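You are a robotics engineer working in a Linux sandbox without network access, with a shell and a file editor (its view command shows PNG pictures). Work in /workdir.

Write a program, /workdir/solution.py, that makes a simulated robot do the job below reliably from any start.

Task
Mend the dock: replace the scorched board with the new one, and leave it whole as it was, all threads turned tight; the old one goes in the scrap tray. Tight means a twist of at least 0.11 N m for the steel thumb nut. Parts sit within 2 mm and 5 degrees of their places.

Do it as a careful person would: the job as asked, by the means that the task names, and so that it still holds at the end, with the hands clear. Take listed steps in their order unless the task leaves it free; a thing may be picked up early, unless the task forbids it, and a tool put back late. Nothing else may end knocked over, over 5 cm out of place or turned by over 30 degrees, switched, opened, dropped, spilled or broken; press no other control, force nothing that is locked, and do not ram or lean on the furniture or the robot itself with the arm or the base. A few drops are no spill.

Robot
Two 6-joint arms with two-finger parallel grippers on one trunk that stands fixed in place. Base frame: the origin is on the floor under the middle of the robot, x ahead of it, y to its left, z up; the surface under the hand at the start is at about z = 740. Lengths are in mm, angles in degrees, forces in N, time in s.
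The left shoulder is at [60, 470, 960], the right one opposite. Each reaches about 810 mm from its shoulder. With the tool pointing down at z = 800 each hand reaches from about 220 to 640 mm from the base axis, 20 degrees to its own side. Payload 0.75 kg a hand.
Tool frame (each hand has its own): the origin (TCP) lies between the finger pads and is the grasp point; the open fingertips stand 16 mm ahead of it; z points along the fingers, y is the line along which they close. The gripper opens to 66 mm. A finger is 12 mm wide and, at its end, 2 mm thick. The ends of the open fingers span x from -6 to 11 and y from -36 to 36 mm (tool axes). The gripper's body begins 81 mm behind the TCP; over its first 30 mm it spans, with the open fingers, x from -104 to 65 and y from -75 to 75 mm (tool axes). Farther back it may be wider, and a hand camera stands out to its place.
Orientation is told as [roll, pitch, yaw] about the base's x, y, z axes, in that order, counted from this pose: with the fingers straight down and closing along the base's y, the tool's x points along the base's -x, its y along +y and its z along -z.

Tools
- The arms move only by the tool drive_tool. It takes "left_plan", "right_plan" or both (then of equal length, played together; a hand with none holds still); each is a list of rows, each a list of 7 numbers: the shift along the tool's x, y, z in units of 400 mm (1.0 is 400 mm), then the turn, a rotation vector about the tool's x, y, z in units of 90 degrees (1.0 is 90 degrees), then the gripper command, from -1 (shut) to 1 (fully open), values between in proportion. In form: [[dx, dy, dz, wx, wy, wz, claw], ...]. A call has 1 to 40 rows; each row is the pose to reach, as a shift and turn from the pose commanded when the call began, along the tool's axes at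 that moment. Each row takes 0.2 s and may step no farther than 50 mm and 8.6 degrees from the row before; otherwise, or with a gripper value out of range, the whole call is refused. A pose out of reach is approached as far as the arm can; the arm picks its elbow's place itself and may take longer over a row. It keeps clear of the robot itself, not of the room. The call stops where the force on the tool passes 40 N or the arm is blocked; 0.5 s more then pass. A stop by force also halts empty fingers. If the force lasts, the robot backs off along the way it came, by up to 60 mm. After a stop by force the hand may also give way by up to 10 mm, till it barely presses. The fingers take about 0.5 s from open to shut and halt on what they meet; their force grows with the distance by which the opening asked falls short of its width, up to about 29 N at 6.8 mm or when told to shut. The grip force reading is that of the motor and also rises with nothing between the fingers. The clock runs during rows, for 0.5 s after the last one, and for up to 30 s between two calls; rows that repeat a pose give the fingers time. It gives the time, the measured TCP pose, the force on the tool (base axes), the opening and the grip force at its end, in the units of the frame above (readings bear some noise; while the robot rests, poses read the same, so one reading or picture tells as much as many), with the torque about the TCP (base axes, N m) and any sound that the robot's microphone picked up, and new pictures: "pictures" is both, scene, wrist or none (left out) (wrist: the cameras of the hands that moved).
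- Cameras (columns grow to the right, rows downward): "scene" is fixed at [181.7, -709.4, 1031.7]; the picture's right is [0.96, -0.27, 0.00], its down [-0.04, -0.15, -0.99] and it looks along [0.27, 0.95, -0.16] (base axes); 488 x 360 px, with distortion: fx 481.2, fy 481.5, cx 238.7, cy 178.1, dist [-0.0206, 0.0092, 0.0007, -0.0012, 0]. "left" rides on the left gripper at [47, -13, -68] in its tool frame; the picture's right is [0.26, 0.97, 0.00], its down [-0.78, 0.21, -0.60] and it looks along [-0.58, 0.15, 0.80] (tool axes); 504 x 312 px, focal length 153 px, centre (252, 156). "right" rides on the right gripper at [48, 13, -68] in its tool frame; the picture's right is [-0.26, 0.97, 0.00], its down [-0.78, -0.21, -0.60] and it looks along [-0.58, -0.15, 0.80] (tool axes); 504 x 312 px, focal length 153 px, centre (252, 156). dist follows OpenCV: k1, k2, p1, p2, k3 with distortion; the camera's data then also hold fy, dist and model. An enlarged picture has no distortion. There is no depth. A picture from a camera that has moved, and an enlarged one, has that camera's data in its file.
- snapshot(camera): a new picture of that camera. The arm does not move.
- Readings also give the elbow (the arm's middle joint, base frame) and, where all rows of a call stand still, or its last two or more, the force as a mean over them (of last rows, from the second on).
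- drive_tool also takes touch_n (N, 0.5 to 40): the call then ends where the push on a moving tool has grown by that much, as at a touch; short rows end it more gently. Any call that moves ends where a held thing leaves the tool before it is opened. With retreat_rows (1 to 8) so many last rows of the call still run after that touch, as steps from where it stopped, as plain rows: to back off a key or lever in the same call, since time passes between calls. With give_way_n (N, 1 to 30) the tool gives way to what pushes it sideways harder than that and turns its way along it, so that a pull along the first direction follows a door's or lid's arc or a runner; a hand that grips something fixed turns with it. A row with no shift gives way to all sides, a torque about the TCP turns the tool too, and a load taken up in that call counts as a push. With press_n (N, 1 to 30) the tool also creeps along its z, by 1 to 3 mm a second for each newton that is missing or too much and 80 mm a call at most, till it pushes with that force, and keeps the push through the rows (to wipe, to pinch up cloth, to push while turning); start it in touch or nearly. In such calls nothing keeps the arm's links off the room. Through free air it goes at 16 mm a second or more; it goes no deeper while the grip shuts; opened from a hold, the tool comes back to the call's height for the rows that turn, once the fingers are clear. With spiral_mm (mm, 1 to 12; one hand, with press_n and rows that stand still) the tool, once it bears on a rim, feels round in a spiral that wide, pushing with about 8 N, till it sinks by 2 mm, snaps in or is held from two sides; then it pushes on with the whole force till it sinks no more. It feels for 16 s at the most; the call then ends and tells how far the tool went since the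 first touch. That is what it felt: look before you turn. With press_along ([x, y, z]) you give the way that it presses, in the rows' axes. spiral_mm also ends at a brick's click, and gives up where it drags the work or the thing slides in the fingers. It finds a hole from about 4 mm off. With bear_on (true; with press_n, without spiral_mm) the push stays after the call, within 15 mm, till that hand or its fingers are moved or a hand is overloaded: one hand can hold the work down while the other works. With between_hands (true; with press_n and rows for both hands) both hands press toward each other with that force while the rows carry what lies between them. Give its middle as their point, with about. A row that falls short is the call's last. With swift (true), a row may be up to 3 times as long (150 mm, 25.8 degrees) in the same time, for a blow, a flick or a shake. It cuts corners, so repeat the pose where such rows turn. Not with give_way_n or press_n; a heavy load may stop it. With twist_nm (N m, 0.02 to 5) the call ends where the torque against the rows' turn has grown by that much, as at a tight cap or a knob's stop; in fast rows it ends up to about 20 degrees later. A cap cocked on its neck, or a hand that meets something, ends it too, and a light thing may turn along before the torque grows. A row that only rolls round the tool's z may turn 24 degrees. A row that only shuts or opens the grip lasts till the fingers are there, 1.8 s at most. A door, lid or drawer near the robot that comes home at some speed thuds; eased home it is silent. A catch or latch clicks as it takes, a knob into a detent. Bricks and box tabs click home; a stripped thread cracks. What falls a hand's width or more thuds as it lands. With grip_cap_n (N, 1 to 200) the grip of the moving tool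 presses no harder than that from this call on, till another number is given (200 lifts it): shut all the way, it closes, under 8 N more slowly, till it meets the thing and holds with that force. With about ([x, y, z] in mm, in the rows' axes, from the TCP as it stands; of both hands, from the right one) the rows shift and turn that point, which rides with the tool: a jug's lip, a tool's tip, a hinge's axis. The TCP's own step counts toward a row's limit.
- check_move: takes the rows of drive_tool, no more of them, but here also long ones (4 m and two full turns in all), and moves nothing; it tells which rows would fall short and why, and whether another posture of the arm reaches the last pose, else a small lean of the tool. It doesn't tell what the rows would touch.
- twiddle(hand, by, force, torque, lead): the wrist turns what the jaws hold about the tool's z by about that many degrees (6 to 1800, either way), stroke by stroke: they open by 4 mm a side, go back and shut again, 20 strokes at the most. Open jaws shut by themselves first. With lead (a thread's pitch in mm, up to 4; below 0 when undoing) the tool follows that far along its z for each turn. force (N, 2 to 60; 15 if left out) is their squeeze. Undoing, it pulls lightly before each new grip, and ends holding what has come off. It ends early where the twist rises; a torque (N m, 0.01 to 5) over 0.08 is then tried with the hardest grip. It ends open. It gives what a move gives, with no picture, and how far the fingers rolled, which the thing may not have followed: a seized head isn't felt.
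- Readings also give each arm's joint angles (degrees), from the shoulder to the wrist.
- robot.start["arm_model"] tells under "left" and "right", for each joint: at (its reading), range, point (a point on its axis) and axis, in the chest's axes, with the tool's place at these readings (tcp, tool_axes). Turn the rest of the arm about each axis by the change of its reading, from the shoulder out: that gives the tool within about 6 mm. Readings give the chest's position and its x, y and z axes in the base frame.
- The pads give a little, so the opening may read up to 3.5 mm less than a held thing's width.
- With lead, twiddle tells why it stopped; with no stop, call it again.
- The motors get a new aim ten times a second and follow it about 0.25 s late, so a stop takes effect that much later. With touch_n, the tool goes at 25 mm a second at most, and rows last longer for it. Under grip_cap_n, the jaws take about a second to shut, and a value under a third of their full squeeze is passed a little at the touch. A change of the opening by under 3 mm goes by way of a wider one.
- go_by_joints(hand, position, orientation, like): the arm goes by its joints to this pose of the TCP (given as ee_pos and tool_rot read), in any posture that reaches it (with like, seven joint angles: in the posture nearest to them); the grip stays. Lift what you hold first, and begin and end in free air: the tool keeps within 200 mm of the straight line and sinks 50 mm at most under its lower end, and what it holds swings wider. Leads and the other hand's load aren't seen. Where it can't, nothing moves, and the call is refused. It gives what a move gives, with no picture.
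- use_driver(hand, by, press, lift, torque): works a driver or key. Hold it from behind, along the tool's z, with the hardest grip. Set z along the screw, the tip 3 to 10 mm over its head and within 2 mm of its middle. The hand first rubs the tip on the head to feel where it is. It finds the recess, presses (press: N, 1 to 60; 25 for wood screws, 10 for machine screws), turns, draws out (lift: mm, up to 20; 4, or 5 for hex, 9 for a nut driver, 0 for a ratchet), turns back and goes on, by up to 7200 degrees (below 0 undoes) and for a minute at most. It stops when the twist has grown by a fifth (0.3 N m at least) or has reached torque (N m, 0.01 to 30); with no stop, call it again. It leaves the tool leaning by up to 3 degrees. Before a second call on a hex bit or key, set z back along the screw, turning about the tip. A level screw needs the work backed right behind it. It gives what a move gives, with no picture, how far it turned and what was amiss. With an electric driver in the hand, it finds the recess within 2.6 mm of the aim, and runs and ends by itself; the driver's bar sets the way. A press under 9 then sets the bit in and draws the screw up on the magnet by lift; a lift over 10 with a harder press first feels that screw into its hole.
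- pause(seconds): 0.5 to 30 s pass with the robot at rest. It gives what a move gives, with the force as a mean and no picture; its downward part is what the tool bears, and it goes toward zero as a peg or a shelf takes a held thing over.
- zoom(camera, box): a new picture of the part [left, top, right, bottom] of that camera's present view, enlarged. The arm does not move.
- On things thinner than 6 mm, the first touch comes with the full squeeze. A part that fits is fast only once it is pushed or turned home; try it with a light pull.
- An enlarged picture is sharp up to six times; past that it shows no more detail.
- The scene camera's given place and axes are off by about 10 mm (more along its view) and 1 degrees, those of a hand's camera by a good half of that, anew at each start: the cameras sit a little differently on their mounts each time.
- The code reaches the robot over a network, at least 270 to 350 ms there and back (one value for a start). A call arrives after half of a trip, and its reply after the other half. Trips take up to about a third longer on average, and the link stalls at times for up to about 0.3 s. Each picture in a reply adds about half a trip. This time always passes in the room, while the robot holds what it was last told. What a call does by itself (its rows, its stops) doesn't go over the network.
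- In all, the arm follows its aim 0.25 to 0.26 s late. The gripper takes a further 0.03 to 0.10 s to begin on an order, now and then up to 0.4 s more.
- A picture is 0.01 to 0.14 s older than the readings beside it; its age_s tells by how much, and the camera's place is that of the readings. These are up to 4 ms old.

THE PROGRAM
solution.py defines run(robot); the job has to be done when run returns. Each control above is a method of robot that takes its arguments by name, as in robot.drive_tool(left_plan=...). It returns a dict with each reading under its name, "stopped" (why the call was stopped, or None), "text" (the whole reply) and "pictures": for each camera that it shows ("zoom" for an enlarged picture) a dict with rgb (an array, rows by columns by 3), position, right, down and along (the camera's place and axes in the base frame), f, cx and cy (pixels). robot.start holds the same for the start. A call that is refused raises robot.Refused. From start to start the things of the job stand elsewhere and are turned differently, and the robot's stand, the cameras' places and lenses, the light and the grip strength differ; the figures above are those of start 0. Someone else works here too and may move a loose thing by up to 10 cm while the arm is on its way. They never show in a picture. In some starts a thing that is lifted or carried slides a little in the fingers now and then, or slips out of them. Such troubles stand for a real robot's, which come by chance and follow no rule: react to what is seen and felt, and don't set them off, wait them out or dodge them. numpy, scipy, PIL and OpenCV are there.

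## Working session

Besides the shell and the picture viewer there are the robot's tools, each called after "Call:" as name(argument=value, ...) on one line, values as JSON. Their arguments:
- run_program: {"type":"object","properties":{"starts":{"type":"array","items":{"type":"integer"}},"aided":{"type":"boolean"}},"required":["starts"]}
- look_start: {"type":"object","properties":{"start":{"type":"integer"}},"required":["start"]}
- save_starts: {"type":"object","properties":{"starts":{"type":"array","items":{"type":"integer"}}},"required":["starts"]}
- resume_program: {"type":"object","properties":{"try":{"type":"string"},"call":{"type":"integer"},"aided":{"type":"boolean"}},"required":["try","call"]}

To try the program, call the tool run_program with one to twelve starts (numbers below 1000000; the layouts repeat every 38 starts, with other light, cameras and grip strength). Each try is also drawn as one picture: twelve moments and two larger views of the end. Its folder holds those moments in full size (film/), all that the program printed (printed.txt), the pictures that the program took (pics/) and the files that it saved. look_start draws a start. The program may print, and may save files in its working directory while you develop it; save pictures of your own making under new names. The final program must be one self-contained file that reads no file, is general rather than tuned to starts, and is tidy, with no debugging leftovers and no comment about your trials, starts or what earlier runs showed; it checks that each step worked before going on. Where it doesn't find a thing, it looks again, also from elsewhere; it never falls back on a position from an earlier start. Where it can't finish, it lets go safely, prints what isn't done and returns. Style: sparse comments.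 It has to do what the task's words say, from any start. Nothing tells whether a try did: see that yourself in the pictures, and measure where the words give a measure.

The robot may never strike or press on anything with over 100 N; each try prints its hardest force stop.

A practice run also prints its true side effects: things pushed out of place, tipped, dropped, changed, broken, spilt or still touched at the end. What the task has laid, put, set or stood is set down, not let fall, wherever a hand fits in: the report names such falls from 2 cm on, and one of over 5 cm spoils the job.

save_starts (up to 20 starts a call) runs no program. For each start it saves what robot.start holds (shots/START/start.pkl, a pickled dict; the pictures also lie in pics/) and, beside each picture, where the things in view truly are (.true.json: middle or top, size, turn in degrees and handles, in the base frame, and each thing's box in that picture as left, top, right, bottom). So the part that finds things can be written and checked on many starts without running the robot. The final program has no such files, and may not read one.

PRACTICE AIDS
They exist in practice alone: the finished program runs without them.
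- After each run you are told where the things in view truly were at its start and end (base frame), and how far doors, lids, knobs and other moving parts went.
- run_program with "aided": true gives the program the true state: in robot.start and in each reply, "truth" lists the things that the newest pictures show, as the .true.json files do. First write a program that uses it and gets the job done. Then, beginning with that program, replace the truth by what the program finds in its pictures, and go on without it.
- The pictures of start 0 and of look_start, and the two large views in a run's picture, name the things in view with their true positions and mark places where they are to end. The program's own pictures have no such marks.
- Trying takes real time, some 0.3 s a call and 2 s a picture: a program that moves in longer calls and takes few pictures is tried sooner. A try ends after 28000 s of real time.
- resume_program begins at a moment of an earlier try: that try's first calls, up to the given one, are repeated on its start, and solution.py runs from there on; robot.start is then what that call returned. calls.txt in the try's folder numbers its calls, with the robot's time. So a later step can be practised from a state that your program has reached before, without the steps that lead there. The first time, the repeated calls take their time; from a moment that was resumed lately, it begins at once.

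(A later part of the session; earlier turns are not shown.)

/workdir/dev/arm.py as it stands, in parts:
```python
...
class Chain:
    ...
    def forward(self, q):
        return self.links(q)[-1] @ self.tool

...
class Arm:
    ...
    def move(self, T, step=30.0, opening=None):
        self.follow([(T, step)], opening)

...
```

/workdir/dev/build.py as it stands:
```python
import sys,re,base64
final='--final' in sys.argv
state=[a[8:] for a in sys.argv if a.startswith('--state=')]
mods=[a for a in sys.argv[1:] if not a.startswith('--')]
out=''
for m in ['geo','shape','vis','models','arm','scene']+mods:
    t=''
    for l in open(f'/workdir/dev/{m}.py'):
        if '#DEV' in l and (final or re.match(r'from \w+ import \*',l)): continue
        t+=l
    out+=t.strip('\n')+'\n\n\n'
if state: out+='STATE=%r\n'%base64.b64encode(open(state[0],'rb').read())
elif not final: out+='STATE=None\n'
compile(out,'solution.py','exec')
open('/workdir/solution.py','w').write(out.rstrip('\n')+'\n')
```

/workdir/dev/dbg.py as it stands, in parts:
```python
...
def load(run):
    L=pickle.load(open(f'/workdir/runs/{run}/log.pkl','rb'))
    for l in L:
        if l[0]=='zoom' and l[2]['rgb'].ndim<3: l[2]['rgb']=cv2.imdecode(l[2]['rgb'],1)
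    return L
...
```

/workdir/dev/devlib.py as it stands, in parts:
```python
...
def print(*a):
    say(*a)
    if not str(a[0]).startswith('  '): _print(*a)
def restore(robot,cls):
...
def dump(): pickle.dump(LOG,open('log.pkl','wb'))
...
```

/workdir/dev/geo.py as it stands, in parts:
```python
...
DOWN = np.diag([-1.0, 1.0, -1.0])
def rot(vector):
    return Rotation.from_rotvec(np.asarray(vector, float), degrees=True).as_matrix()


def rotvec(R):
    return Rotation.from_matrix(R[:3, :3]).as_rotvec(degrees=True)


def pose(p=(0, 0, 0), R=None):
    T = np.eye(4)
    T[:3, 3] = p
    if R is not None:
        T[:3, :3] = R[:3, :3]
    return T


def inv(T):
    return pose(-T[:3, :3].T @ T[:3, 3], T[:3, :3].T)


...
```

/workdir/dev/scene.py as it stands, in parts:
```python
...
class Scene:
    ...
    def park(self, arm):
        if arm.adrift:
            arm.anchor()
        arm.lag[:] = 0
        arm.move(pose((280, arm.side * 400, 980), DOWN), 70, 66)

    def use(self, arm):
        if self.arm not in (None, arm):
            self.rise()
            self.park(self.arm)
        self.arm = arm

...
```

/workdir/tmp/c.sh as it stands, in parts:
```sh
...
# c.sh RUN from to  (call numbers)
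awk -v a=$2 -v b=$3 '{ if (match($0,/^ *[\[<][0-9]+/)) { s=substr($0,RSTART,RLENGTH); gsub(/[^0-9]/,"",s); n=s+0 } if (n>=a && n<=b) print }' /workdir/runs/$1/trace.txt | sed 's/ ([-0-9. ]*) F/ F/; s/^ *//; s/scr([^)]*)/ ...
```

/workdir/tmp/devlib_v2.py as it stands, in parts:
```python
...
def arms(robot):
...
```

```bash
cd /workdir; sed -n 470,505p runs/057_start215/trace.txt | cut -c1-230; grep -n "plan\|berth\|registered" runs/057_start215/trace.txt | cut -c1-200; python3 - <<'E'
import pickle,numpy as np
np.set_printoptions(precision=1,suppress=True,linewidth=200)
L=pickle.load(open('/workdir/runs/057_start215/log.pkl','rb'))
for i in (413,424,435,449):
    r=L[i][3]; print(r['right_ee_pos'],r['right_tool_rot'],r['right_joint angles'],r['right_elbow'])
E
```

```text
  [406] 649.9 l (544.9 170.2 776.4) e(-1.0 -1.1 -1.0) (-0.1 -0.2 -0.3) F(1.1 -0.8 -3.5) Tz 0.05 q7 -63.9 gap 31.9
    <407> OLD_BOARD 0.43 0.37 at (544.9 175.5 743.1) -86.5 tilt 0.0 moved (-1.9 3.2 -0.9) (0.0 0.0 -0.1)
    <408> OLD_BOARD 0.98 0.98 at (547.4 174.1 735.3) -86.5 tilt 0.1 moved (0.6 1.8 -8.7) (-0.1 0.0 -0.1)
STATE 408 6 649.9
      TRUE new(279 -122 748;178,0) cov(295 75 756;-92,0) ste(377 204 745;-41,0) ste(392 -115 745;-43,0) sco(550 171 752;-88,0) scr(549 170 750;-88,0) bas(430 46 766;-90,0)
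STEP fit the new board
    plan new board right cost 3.6 lean 20 [427.46  50.49 757.  ] -89 True
  [409] 653.8 l (544.9 170.2 815.7) e(-1.0 -1.1 -0.3) (-0.1 -0.1 -0.2) F(0.7 -0.6 -4.0) Tz 0.03 q7 -63.0 gap 31.9
  [410] 657.5 l (281.3 398.9 965.8) e(1.3 -1.1 1.8) (-0.2 -0.6 -0.2) F(2.8 -0.7 0.6) Tz 0.04 q7 16.3 gap 66.0
  [411] 660.5 r (276.5 -117.4 815.5) e(-1.1 1.1 -0.5) (-0.0 0.3 -0.2) F(-1.1 -4.1 1.3) Tz -0.05 q7 -88.5 gap 31.7
    <412> NEW_BOARD 0.88 0.88 at (278.4 -114.3 741.9) 178.7 tilt 1.0 moved (-1.5 4.3 1.9) (1.0 -0.3 0.5)
  [413] 662.6 r (278.2 -112.6 816.6) e(2.5 3.2 0.6) (0.2 -0.0 0.1) F(1.5 4.9 -2.4) Tz 0.0 q7 -88.4 gap 31.7
  [414] 665.6 r (276.4 -115.5 769.9) e(0.7 0.2 2.9) (0.1 -0.0 -0.3) F(-0.2 -2.5 0.8) Tz 0.07 q7 -81.6 gap 31.7 right hand out of reach, approached as far as the arm can: row 10 (row 10: the arm would meet the robot's body; short b
Trying again: the right arm fell short (None).
      TRUE new(279 -122 748;178,0) cov(295 75 756;-92,0) ste(377 204 745;-41,0) ste(392 -115 745;-43,0) bas(430 46 766;-90,0) scr(549 170 750;-88,0)
STATE 414 6 665.6
      TRUE new(279 -122 748;178,0) cov(295 75 756;-92,0) ste(377 204 745;-41,0) ste(392 -115 745;-43,0) bas(430 46 766;-90,0) scr(549 170 750;-88,0)
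  [415] 667.0 r (275.9 -116.5 769.5) e(-0.4 -1.0 -0.3) (-0.3 0.1 -0.1) F(-0.3 -3.4 0.9) Tz 0.07 q7 -81.7 gap 31.7
  [416] 669.6 r (275.3 -118.0 810.8) e(-1.1 -2.5 -5.2) (-0.7 0.2 0.0) F(0.2 -0.5 -4.1) Tz 0.07 q7 -87.5 gap 31.7
  [417] 670.8 r (274.5 -117.5 811.3) e(-0.9 0.5 0.5) (0.0 0.2 0.0) F(-0.7 -3.4 -1.0) Tz 0.07 q7 -87.7 gap 31.7
    plan new board right cost 3.2 lean 16 [427.46  50.49 757.  ] -89 True
  [418] 672.1 r (274.6 -118.3 814.7) e(-0.8 -0.3 -1.3) (-0.2 0.2 0.1) F(0.8 -0.3 -3.7) Tz 0.07 q7 -88.4 gap 31.7
  [419] 673.5 r (275.9 -115.3 816.1) e(0.6 0.4 0.1) (-0.0 -0.0 0.2) F(0.2 -0.6 -3.3) Tz 0.07 q7 -94.8 gap 31.7
    <420> NEW_BOARD 0.89 0.87 at (278.4 -116.5 740.0) 178.6 tilt 0.3 moved (0.5 -0.6 -0.0) (0.3 -0.1 -0.1)
  [421] 675.5 r (276.1 -114.5 816.8) e(0.4 2.5 0.8) (-0.2 0.0 0.1) F(1.8 4.9 -2.6) Tz -0.05 q7 -94.8 gap 31.7
  [422] 678.4 r (277.0 -116.3 767.2) e(1.2 0.6 0.3) (0.2 -0.3 -0.5) F(0.2 1.1 1.6) Tz -0.08 q7 -88.4 gap 31.7
    <423> NEW_BOARD 0.96 0.95 at (277.3 -117.0 739.3) 178.8 tilt 0.1 moved (-1.0 -0.0 -0.7) (0.0 0.1 0.2)
  [424] 680.5 r (275.5 -116.4 763.6) e(0.7 0.5 0.8) (0.3 -0.1 -0.3) F(-0.4 0.0 1.6) Tz -0.02 q7 -88.7 gap 31.7
  [425] 681.9 r (275.5 -116.8 761.9) e(0.7 0.2 3.1) (0.2 -0.0 -0.2) F(0.3 0.1 1.6) Tz -0.05 q7 -88.6 gap 31.7 right hand out of reach, approached as far as the arm can: row 2 (row 2: the arm would meet the robot's body; short by 3
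Trying again: the right arm fell short (None).
      TRUE new(279 -122 748;178,0) cov(295 75 756;-92,0) ste(377 204 745;-41,0) ste(392 -115 745;-43,0) bas(430 46 766;-90,0) scr(549 170 750;-88,0)
STATE 425 6 681.9
      TRUE new(279 -122 748;178,0) cov(295 75 756;-92,0) ste(377 204 745;-41,0) ste(392 -115 745;-43,0) bas(430 46 766;-90,0) scr(549 170 750;-88,0)
  [426] 683.2 r (275.5 -117.0 761.7) e(-0.0 -0.2 -0.2) (-0.1 0.0 -0.0) F(0.6 0.2 1.7) Tz -0.08 q7 -88.6 gap 31.7
  [427] 686.1 r (274.5 -119.3 810.9) e(-1.0 -2.5 -5.1) (-0.8 0.1 0.2) F(0.1 0.7 -4.0) Tz 0.06 q7 -94.5 gap 31.7
  [428] 687.3 r (275.1 -118.7 811.4) e(0.6 0.5 0.5) (0.1 -0.1 -0.2) F(0.0 -1.2 -1.5) Tz 0.01 q7 -94.1 gap 31.7
25:    registered skew [0.85 0.77 0.35] offset [0.   0.   1.93] [427.68  49.18 752.  ] -90.5257021620727
44:    registered skew [-0.51 -1.22 -0.09] offset [-5.04 -1.4   0.98] [427.68  49.18 752.  ] -88.525657087926
57:    berth 3 [(np.float64(7.7), array([294.,  80.])), (np.float64(7.7), array([294., 128.])), (np.float64(7.7), array([294.,  32.]))]
61:    plan thumb nut right cost 2.6 lean 6 [ 390. -112.  740.] 47 True
200:    plan thumb nut right cost 0.9 lean 8 [ 390. -112.  740.] 47 True
220:    plan thumb nut left cost 1.6 lean 0 [374. 208. 740.] -39 True
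355:    plan thumb nut left cost 0.9 lean 0 [374. 208. 740.] -39 True
376:    plan cover left cost 1.8 lean 8 [294.  80. 740.] -90 True
400:    plan cover left cost 0.9 lean 8 [294.  80. 740.] -90 True
422:    plan scorched board left cost 2.1 lean 12 [545.87 173.1  744.  ] -86 True
455:    plan scorched board left cost 1.0 lean 12 [545.87 173.1  744.  ] -86 True
458:    plan scorched board left cost 0.9 lean 12 [546.08 177.1  744.  ] -86 True
476:    plan new board right cost 3.6 lean 20 [427.46  50.49 757.  ] -89 True
490:    plan new board right cost 3.2 lean 16 [427.46  50.49 757.  ] -89 True
506:    plan new board right cost 3.2 lean 16 [427.46  50.49 757.  ] -89 True
522:    plan new board right cost 3.2 lean 16 [427.46  50.49 757.  ] -89 True
541:    plan new board right cost 3.2 lean 16 [427.46  50.49 757.  ] -89 True
560:    plan new board right cost 3.2 lean 16 [427.46  50.49 757.  ] -89 True
576:    plan new board right cost 3.2 lean 16 [427.46  50.49 757.  ] -89 True
592:    plan new board right cost 3.2 lean 16 [427.46  50.49 757.  ] -89 True
[270.9, -115.4, 784.7] [0.2, 21.8, 178.1] [69.1, 27.1, 0.0, 112.8, -34.9, 38.1, -81.6] [128.0, -293.0, 1200.1]
[271.1, -116.7, 776.4] [-0.2, 17.7, 178.2] [67.1, 27.9, 0.0, 112.3, -28.5, 36.5, -88.6] [134.8, -291.9, 1197.0]
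[270.7, -116.1, 777.2] [-0.2, 17.6, 178.2] [67.1, 27.9, 0.0, 112.1, -28.2, 36.6, -88.9] [135.2, -292.1, 1197.0]
[270.3, -116.9, 774.9] [0.1, 17.5, 178.3] [67.1, 28.2, 0.0, 112.2, -28.2, 36.6, -88.9] [136.0, -291.0, 1196.1]
```

```bash
cd /workdir; cat dev/e23.py dev/e22.py | head -70; grep -l check_move dev/e*.py
```

```text
from job import *  #DEV
def trials(job, part, n):
    self=job; arm, entry, holes = self.arm, part.hold.entry, part.hold.holes
    def seat(): return facing(part, arm, self.base.T @ part.seat)
    def hand(height, offset=np.zeros(3)): return shifted(seat(), offset + height * Z) @ inv(arm.held)
    rng=np.random.default_rng(1)
    for k in range(n):
        self.visit(self.cover, hand(0))
        self.travel(hand(entry + 34))
        for _ in range(3):
            arm.move(hand(entry + 26), 4)
            if self.aim(part): break
        self.check_hold()
        a=rng.uniform(0,6.28); off=np.array([np.cos(a),np.sin(a),0])*(0,1,1.5,0,2,2,1,1)[k]
        arm.descend([hand(entry + 9,off), hand(entry + 5,off)])
        say('TRIAL',k,off)
        ok=self.work_down(part,shifted(seat(),off))
        say('RESULT',ok); tr()
        arm.ease(arm.error()[2]*Z)
        if ok and k in (1,3): arm.follow([(T,30) for T in arm.arc(arm.goal, arm.held[:3,3], np.linspace(0,-30,9), True)])
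        try: self.try_lift(part)
        except Failure as f:
            say('CAUGHT',f); self.take(part,None)
        self.rise(); self.check_hold()

def run(robot):
    job, done = restore(robot, Job)
    try:
        part={8:job.nuts[1],9:job.nuts[0]}[done]
        move=job.plan(part,job.base); job.use(move.arm); job.take(part,move.grasp)
        trials(job,part,8)
    finally:
        dump()
def run(robot):
    job, done = restore(robot, Job)
    arm=job.arms[1]; job.park(job.arms[0]); job.park(arm); job.use(arm)
    arm.move(pose((340,120,800),DOWN))
    def limit(y,z,R):
        lo,hi=110,310
        for _ in range(6):
            x=(lo+hi)/2
            d=inv(arm.chain.forward(arm.command))@pose((x,y,z),R)
            if 'every row' in robot.check_move(left_plan=[[float(v) for v in (*d[:3,3]/400,*rotvec(d)/90,1)]])['text']: hi=x
            else: lo=x
        return round(hi)
    for yaw in (0,-90): print('yaw',yaw,[(y,limit(y,760,rot(yaw*Z)@DOWN)) for y in (0,60,120,180,240,300,360)])
    for y in (20,150): print('y',y,[(yaw,limit(y,760,rot(yaw*Z)@DOWN)) for yaw in (-170,-150,-120,-90,-60,-30,0,30,60,90)])
    for yaw in (0,-90): print('z',yaw,[(z,limit(20,z,rot(yaw*Z)@DOWN)) for z in (760,780,800,820,840,870,900)])
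    for yaw in (0,-90): print('tilt',yaw,[(t,limit(20,760,rot(t*Y)@rot(yaw*Z)@DOWN)) for t in (-20,-10,0,10,20)])
    print('lean',[(l,limit(20,760,rot(-90*Z)@rot(-l*Y)@DOWN)) for l in (0,8,16,24,32)])
dev/e22.py
```

```bash
cd /workdir; cat runs/054_start162/printed.txt | head -30; grep -l "^tilt" runs/*/printed.txt | xargs cat | cut -c1-260
```

```text
Trying again: the cover was not where it had been.
Trying again: the cover was not where it had been.
Trying again: the cover was not where it had been.
Trying again: the cover was not where it had been.
Trying again: the cover was not where it had been.
Trying again: the cover was not where it had been.
Trying again: the cover was not where it had been.
Trying again: the cover was not where it had been.
FAILED put the cover back too many tries with the cover failed
yaw 0 [(0, 235), (60, 235), (120, 235), (180, 235), (240, 235), (300, 238), (360, 238)]
yaw -90 [(0, 251), (60, 251), (120, 251), (180, 251), (240, 254), (300, 254), (360, 254)]
y 20 [(-170, 219), (-150, 232), (-120, 251), (-90, 251), (-60, 251), (-30, 232), (0, 235), (30, 232), (60, 251), (90, 254)]
y 150 [(-170, 216), (-150, 232), (-120, 251), (-90, 251), (-60, 248), (-30, 232), (0, 235), (30, 229), (60, 248), (90, 251)]
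z 0 [(760, 235), (780, 204), (800, 194), (820, 191), (840, 188), (870, 122), (900, 113)]
z -90 [(760, 251), (780, 238), (800, 235), (820, 226), (840, 216), (870, 163), (900, 113)]
tilt 0 [(-20, 266), (-10, 257), (0, 235), (10, 194), (20, 188)]
tilt -90 [(-20, 282), (-10, 266), (0, 251), (10, 229), (20, 219)]
lean [(0, 251), (8, 254), (16, 254), (24, 254), (32, 254)]
```

View /workdir/runs/057_start215/film.png

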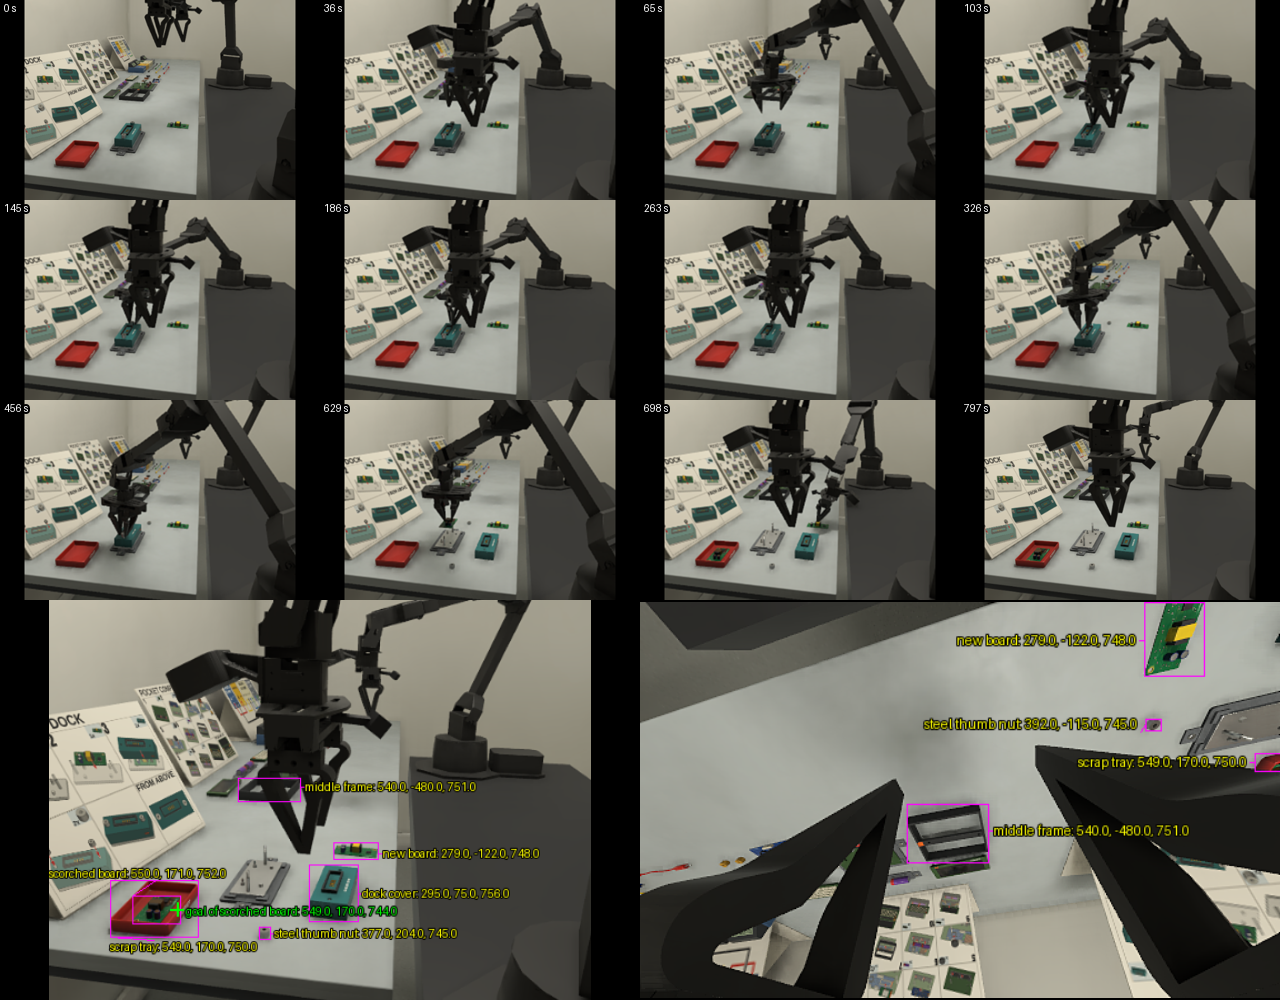

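```bash
cd /workdir/dev; cat > e25.py <<'E'
def run(robot):
    job, done = restore(robot, Job)
    arm=job.arms[1]; job.park(job.arms[0]); job.park(arm); job.use(arm)
    rng=np.random.default_rng(0); out=[]
    for yaw0 in (-170,-120,-60,0,60):
        arm.move(pose((380,120,860),rot(yaw0*Z)@DOWN))
        def limit(y,z,R):
            lo,hi=180,372; why=''
            for _ in range(6):
                x=(lo+hi)/2
                d=inv(arm.chain.forward(arm.command))@pose((x,y,z),R)
                t=robot.check_move(left_plan=[[float(v) for v in (*d[:3,3]/400,*rotvec(d)/90,1)]])['text']
                if 'every row' in t: hi=x
                else: lo=x; why=t
            return hi,why
        for k in range(34):
            yaw=yaw0+rng.uniform(-30,30); lean=rng.uniform(-36,40); z=rng.choice([rng.uniform(755,775),rng.uniform(755,840)])
            R=rot(yaw*Z)@rot(-lean*Y)@DOWN
            x,why=limit(120,z,R)
            out.append((x,z,yaw,lean,R,why))
    pickle.dump(out,open('trunk.pkl','wb'))
E
python3 build.py devlib job e25; cd ..; sed -n '/STEP tighten the second/,/STATE 692/p' runs/057_start217/trace.txt | grep -v "^  \[" | cut -c1-170 | grep -n "NUT\|gauge\|stroke\|TRUE\|COVER" | sed 's/scr([^)]*)//g; s/sco([^)]*)//g' | head -90
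```

```text
3:    <508> NUT 1.00 1.00 at (260.4 318.4 739.2) -36.7 tilt 0.0 moved (-0.1 -0.8 -0.8) (0.0 0.0 0.0)
4:    <511> NUT 1.00 1.00 at (261.2 319.3 739.4) -36.7 tilt 0.0 moved (0.8 0.9 -0.6) (0.0 0.0 -0.0)
5:    <514> NUT 1.00 1.00 at (261.4 319.2 739.8) -36.7 tilt 0.0 moved (0.2 -0.1 -0.2) (0.0 0.0 -0.0)
6:    <520> NUT 0.96 0.91 at (262.5 318.9 808.7) -36.9 tilt 0.3 moved (0.2 0.2 -0.2) (0.2 0.4 -0.0)
8:    <522> FITTED_COVER 0.97 0.93 at (377.4 143.7 752.3) -90.1 tilt 0.9 moved (-0.8 -2.8 0.3) (-0.6 0.6 -0.3)
9:    <525> NUT 0.99 0.97 at (378.0 197.8 816.0) -40.3 tilt 0.3 moved (-0.1 -0.0 -0.0) (0.1 0.3 0.0)
11:    <529> NUT 0.99 0.97 at (378.8 199.1 793.3) -40.2 tilt 0.1 moved (-0.1 -0.0 0.1) (-0.1 0.0 0.0)
13:    <538> NUT 1.00 1.00 at (379.0 201.6 785.0) -40.0 tilt 0.6 moved (-0.1 0.0 -0.0) (0.2 0.1 0.0)
15:    <544> FITTED_COVER 0.96 0.92 at (378.3 145.2 753.0) -89.8 tilt 0.4 moved (-0.8 -0.8 1.0) (0.4 0.2 0.3)
16:    <547> NUT 0.97 0.95 at (379.1 201.1 784.0) -89.8 tilt 0.0 moved (0.7 1.6 0.2) (-0.0 -0.0 0.0)
17:    <549> NUT 0.98 0.95 at (379.2 201.1 783.7) -89.8 tilt 0.0 moved (0.1 -0.0 -0.1) (-0.0 -0.0 -0.0)
18:    gauge 4.7 of 4.8
19:      TRUE new(379 144 765;-90,0) cov(379 144 768;-90,0) ste(380 200 789;-40,0) ste(260 62 745;-64,0) bas(380 145 766;-90,0) 
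20:    stroke -45 lean 0
21:      TRUE new(379 144 765;-90,0) cov(379 144 768;-90,0) ste(380 200 789;-85,0) ste(260 62 745;-64,0)  bas(380 145 766;-90,0) 
22:    stroke -315 lean 1
23:      TRUE new(379 145 765;-90,0) cov(379 144 769;-90,0) ste(379 200 789;-40,0) ste(260 62 745;-64,0)  bas(379 145 767;-90,0) 
24:    stroke -315 lean 1
25:      TRUE new(379 145 765;-90,0) cov(379 144 769;-90,0) ste(379 200 788;5,0) ste(260 62 745;-64,0)  bas(379 145 767;-90,0) 
26:    stroke -315 lean 1
27:      TRUE new(379 145 765;-90,0) cov(379 144 768;-90,0) ste(380 200 787;50,0) ste(260 62 745;-64,0)  bas(380 145 766;-90,0) 
28:    stroke -315 lean 1
29:      TRUE new(379 145 765;-90,0) cov(379 144 769;-90,0) ste(379 200 786;95,0) ste(260 62 745;-64,0)  bas(379 145 767;-90,0) 
30:    stroke -315 lean 1
31:      TRUE new(379 144 765;-90,0) cov(379 144 769;-90,0) ste(379 200 786;140,0) ste(260 62 745;-64,0)  bas(379 145 767;-90,0) 
32:    stroke -315 lean 1
33:      TRUE new(379 145 765;-90,0) cov(379 144 769;-90,0) ste(379 200 785;-176,0) ste(260 62 745;-64,0)  bas(379 145 767;-90,0) scr(397 294 750;153,0
34:    stroke -225 lean 1
35:      TRUE new(379 145 765;-90,0) cov(379 145 768;-90,0) ste(380 200 784;-32,0) ste(260 62 745;-64,0) bas(380 145 767;-90,0) 
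36:    <615> FITTED_COVER 0.98 0.97 at (378.5 144.5 751.0) -90.4 tilt 0.5 moved (-0.9 -1.6 -1.0) (-0.5 -0.1 -0.7)
37:    <618> NUT 0.99 0.97 at (379.8 201.8 780.3) -90.4 tilt 0.0 moved (1.0 1.5 1.3) (0.0 -0.0 0.0)
38:    <620> NUT 0.96 0.93 at (379.7 201.9 780.2) -90.4 tilt 0.0 moved (-0.1 0.1 1.2) (0.0 -0.0 0.0)
39:    gauge 1.2 of 0.0
40:      TRUE new(379 145 765;-90,0) cov(379 145 768;-90,0) ste(380 200 784;-32,0) ste(260 62 745;-64,0) bas(380 145 766;-90,0) 
41:    stroke -45 lean 0
42:      TRUE new(379 145 765;-91,0) cov(379 144 768;-91,0) ste(380 200 784;-36,0) ste(260 62 745;-64,0)  bas(380 145 766;-90,0) 
43:    stroke -315 lean 1
44:      TRUE new(379 145 765;-90,0) cov(379 144 768;-90,0) ste(380 200 784;-66,0) ste(260 62 745;-64,0)  bas(380 145 767;-90,0) 
45:    stroke -45 lean 0
46:      TRUE new(379 145 765;-90,0) cov(379 145 768;-90,0) ste(379 201 784;-71,0) ste(260 62 745;-64,0)  bas(379 146 767;-90,0) 
47:    <647> FITTED_COVER 0.99 0.98 at (378.9 145.4 752.0) -90.6 tilt 0.1 moved (-0.3 -1.5 0.0) (-0.0 0.1 -0.1)
48:    <650> NUT 0.99 0.97 at (380.2 201.7 780.2) -90.6 tilt 0.0 moved (0.6 1.3 1.1) (0.0 -0.0 -0.0)
49:    <652> NUT 0.96 0.94 at (380.2 201.9 780.5) -90.6 tilt 0.0 moved (-0.0 0.2 1.5) (0.0 -0.0 0.0)
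50:    gauge 1.5 of 0.0
51:      TRUE new(380 145 765;-90,0) cov(379 145 768;-91,0) ste(381 200 784;-71,0) ste(260 62 745;-64,0) bas(380 145 766;-90,0) 
52:    stroke -45 lean 0
53:      TRUE new(380 145 765;-90,0) cov(379 145 768;-91,0) ste(380 200 784;-71,0) ste(260 62 745;-64,0)  bas(380 145 766;-91,0) 
54:    stroke -315 lean 1
55:      TRUE new(380 145 765;-91,0) cov(379 144 768;-91,0) ste(380 200 784;-71,0) ste(260 62 745;-64,0)  bas(380 145 766;-91,0) 
56:    stroke -135 lean 0
57:      TRUE new(380 145 765;-90,0) cov(379 145 768;-90,0) ste(380 201 784;-71,0) ste(260 62 745;-64,0) bas(379 146 767;-90,0) 
58:    stroke -45 lean 0
59:      TRUE new(380 145 765;-91,0) cov(379 145 768;-91,0) ste(380 200 784;-77,0) ste(260 62 745;-64,0)  bas(380 145 766;-91,0) 
60:    <687> FITTED_COVER 0.99 0.98 at (379.4 145.0 751.9) -90.3 tilt 0.1 moved (-0.2 -1.9 -0.1) (0.0 -0.0 0.2)
61:    <690> NUT 0.97 0.96 at (380.1 201.7 780.4) -90.3 tilt 0.0 moved (0.4 1.7 1.4) (0.0 -0.0 0.0)
62:    <692> NUT 0.98 0.96 at (380.4 201.7 780.2) -90.3 tilt 0.0 moved (0.3 0.0 1.2) (0.0 -0.0 0.0)
63:    gauge 1.2 of 0.0
64:      TRUE new(381 145 765;-90,0) cov(380 144 768;-90,0) ste(381 200 784;-76,0) ste(260 62 745;-64,0) bas(380 145 766;-90,0) 
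66:      TRUE new(381 145 765;-90,0) cov(380 144 768;-90,0) ste(381 200 784;-76,0) ste(260 62 745;-64,0) bas(380 145 766;-90,0) 
```

Call:
run_program(starts=[215], aided=true)

```text
start 215: the program ran to its end; ended at 436 s after 1029 calls; force stops 0; side effects: none; picture: runs/058_start215/film.png
truly, at the start (base frame, mm): new board middle [279.0, -122.0, 748.0], turned 178.0 degrees; dock cover middle [430.0, 45.0, 768.0], turned -90.0 degrees; steel thumb nut middle [430.0, 100.0, 784.0], turned -90.0 degrees; steel thumb nut middle [430.0, -5.0, 784.0], turned -90.0 degrees; scrap tray top [549.0, 170.0, 744.0], turned -88.0 degrees; dock base middle [430.0, 45.0, 766.0], turned -90.0 degrees; scrap tray middle [549.0, 170.0, 750.0], turned -88.0 degrees
truly, at the end (base frame, mm): new board middle [279.0, -122.0, 748.0], turned 178.0 degrees; dock cover middle [430.0, 45.0, 768.0], turned -90.0 degrees; steel thumb nut middle [430.0, 100.0, 784.0], turned -90.0 degrees; steel thumb nut middle [430.0, -5.0, 784.0], turned -90.0 degrees; scrap tray top [549.0, 170.0, 744.0], turned -88.0 degrees; dock base middle [430.0, 45.0, 766.0], turned -90.0 degrees; scrap tray middle [549.0, 170.0, 750.0], turned -88.0 degrees; middle frame middle [540.0, -480.0, 751.0], turned -92.0 degrees; dock leaflet middle [736.0, -2.0, 873.0], turned -98.0 degrees
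```

```bash
cd /workdir; cat > tmp/tr1.py <<'E'
import pickle,numpy as np,re
from scipy.optimize import least_squares, differential_evolution
D=pickle.load(open('/workdir/runs/058_start215/trunk.pkl','rb'))
from collections import Counter
print(Counter(re.sub(r'[-\d.]+','',d[5])[:90] for d in D).most_common(8))
D=[d for d in D if 'body' in d[5] or d[5]=='']
def limit(P,R,z,front=182,top=845):
    p=P@R.T
    low=p[:,2]+z<top
    return max([180]+list(front-p[low,0]))
B=np.array([(x, y, -90) for x in (-25, 25) for y in (-76, 76)] + [(60, 0, -100), (60, 0, -74)], float)
for d in sorted(D,key=lambda d:d[2]):
    old=limit(B,d[4],d[1],182,1e4)
    new=max(old,limit(np.array([(-104,-20,-107),(-104,20,-107)]),d[4],d[1]))
    if d[0]>old+2 or new>old: print('yaw %4.0f lean %3.0f z %.0f true %.0f old %.0f new %.0f'%(d[2],d[3],d[1],d[0],old,new), 'h %.0f'%((np.array([(-104,-20,-107),(-104,20,-107)])@d[4].T)[:,2].min()+d[1]))
E
python3 tmp/tr1.py
```

```text
[("left hand would fall short: row  (row : the arm would meet the robot's body; short by  mm ", 166), ("left hand would fall short: row  (row : the arm can't take that pose from this posture; sh", 4)]
yaw -198 lean  20 z 757 true 201 old 199 new 199 h 893
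yaw -196 lean  28 z 756 true 195 old 184 new 184 h 900
yaw -192 lean  19 z 766 true 198 old 192 new 192 h 900
yaw -176 lean  33 z 825 true 192 old 180 new 180 h 971
yaw -175 lean  26 z 837 true 192 old 180 new 180 h 978
yaw -174 lean  37 z 791 true 192 old 180 new 180 h 939
yaw -171 lean  32 z 785 true 192 old 180 new 180 h 931
yaw -167 lean  26 z 780 true 195 old 184 new 184 h 921
yaw -162 lean -15 z 756 true 312 old 251 new 311 h 831
yaw -157 lean  35 z 817 true 201 old 183 new 183 h 964
yaw -156 lean -23 z 772 true 318 old 265 new 316 h 831
yaw -153 lean -18 z 760 true 309 old 262 new 308 h 830
yaw -150 lean -35 z 762 true 327 old 283 new 319 h 790
yaw -147 lean -19 z 767 true 300 old 268 new 304 h 835
yaw -144 lean  38 z 755 true 207 old 198 new 198 h 904
yaw  -34 lean -29 z 755 true 213 old 206 new 206 h 799
yaw  -21 lean -35 z 764 true 201 old 188 new 188 h 792
yaw  -18 lean -31 z 825 true 204 old 195 new 195 h 863
yaw  -14 lean -36 z 813 true 201 old 188 new 188 h 839
yaw   10 lean -30 z 818 true 201 old 197 new 197 h 859
```

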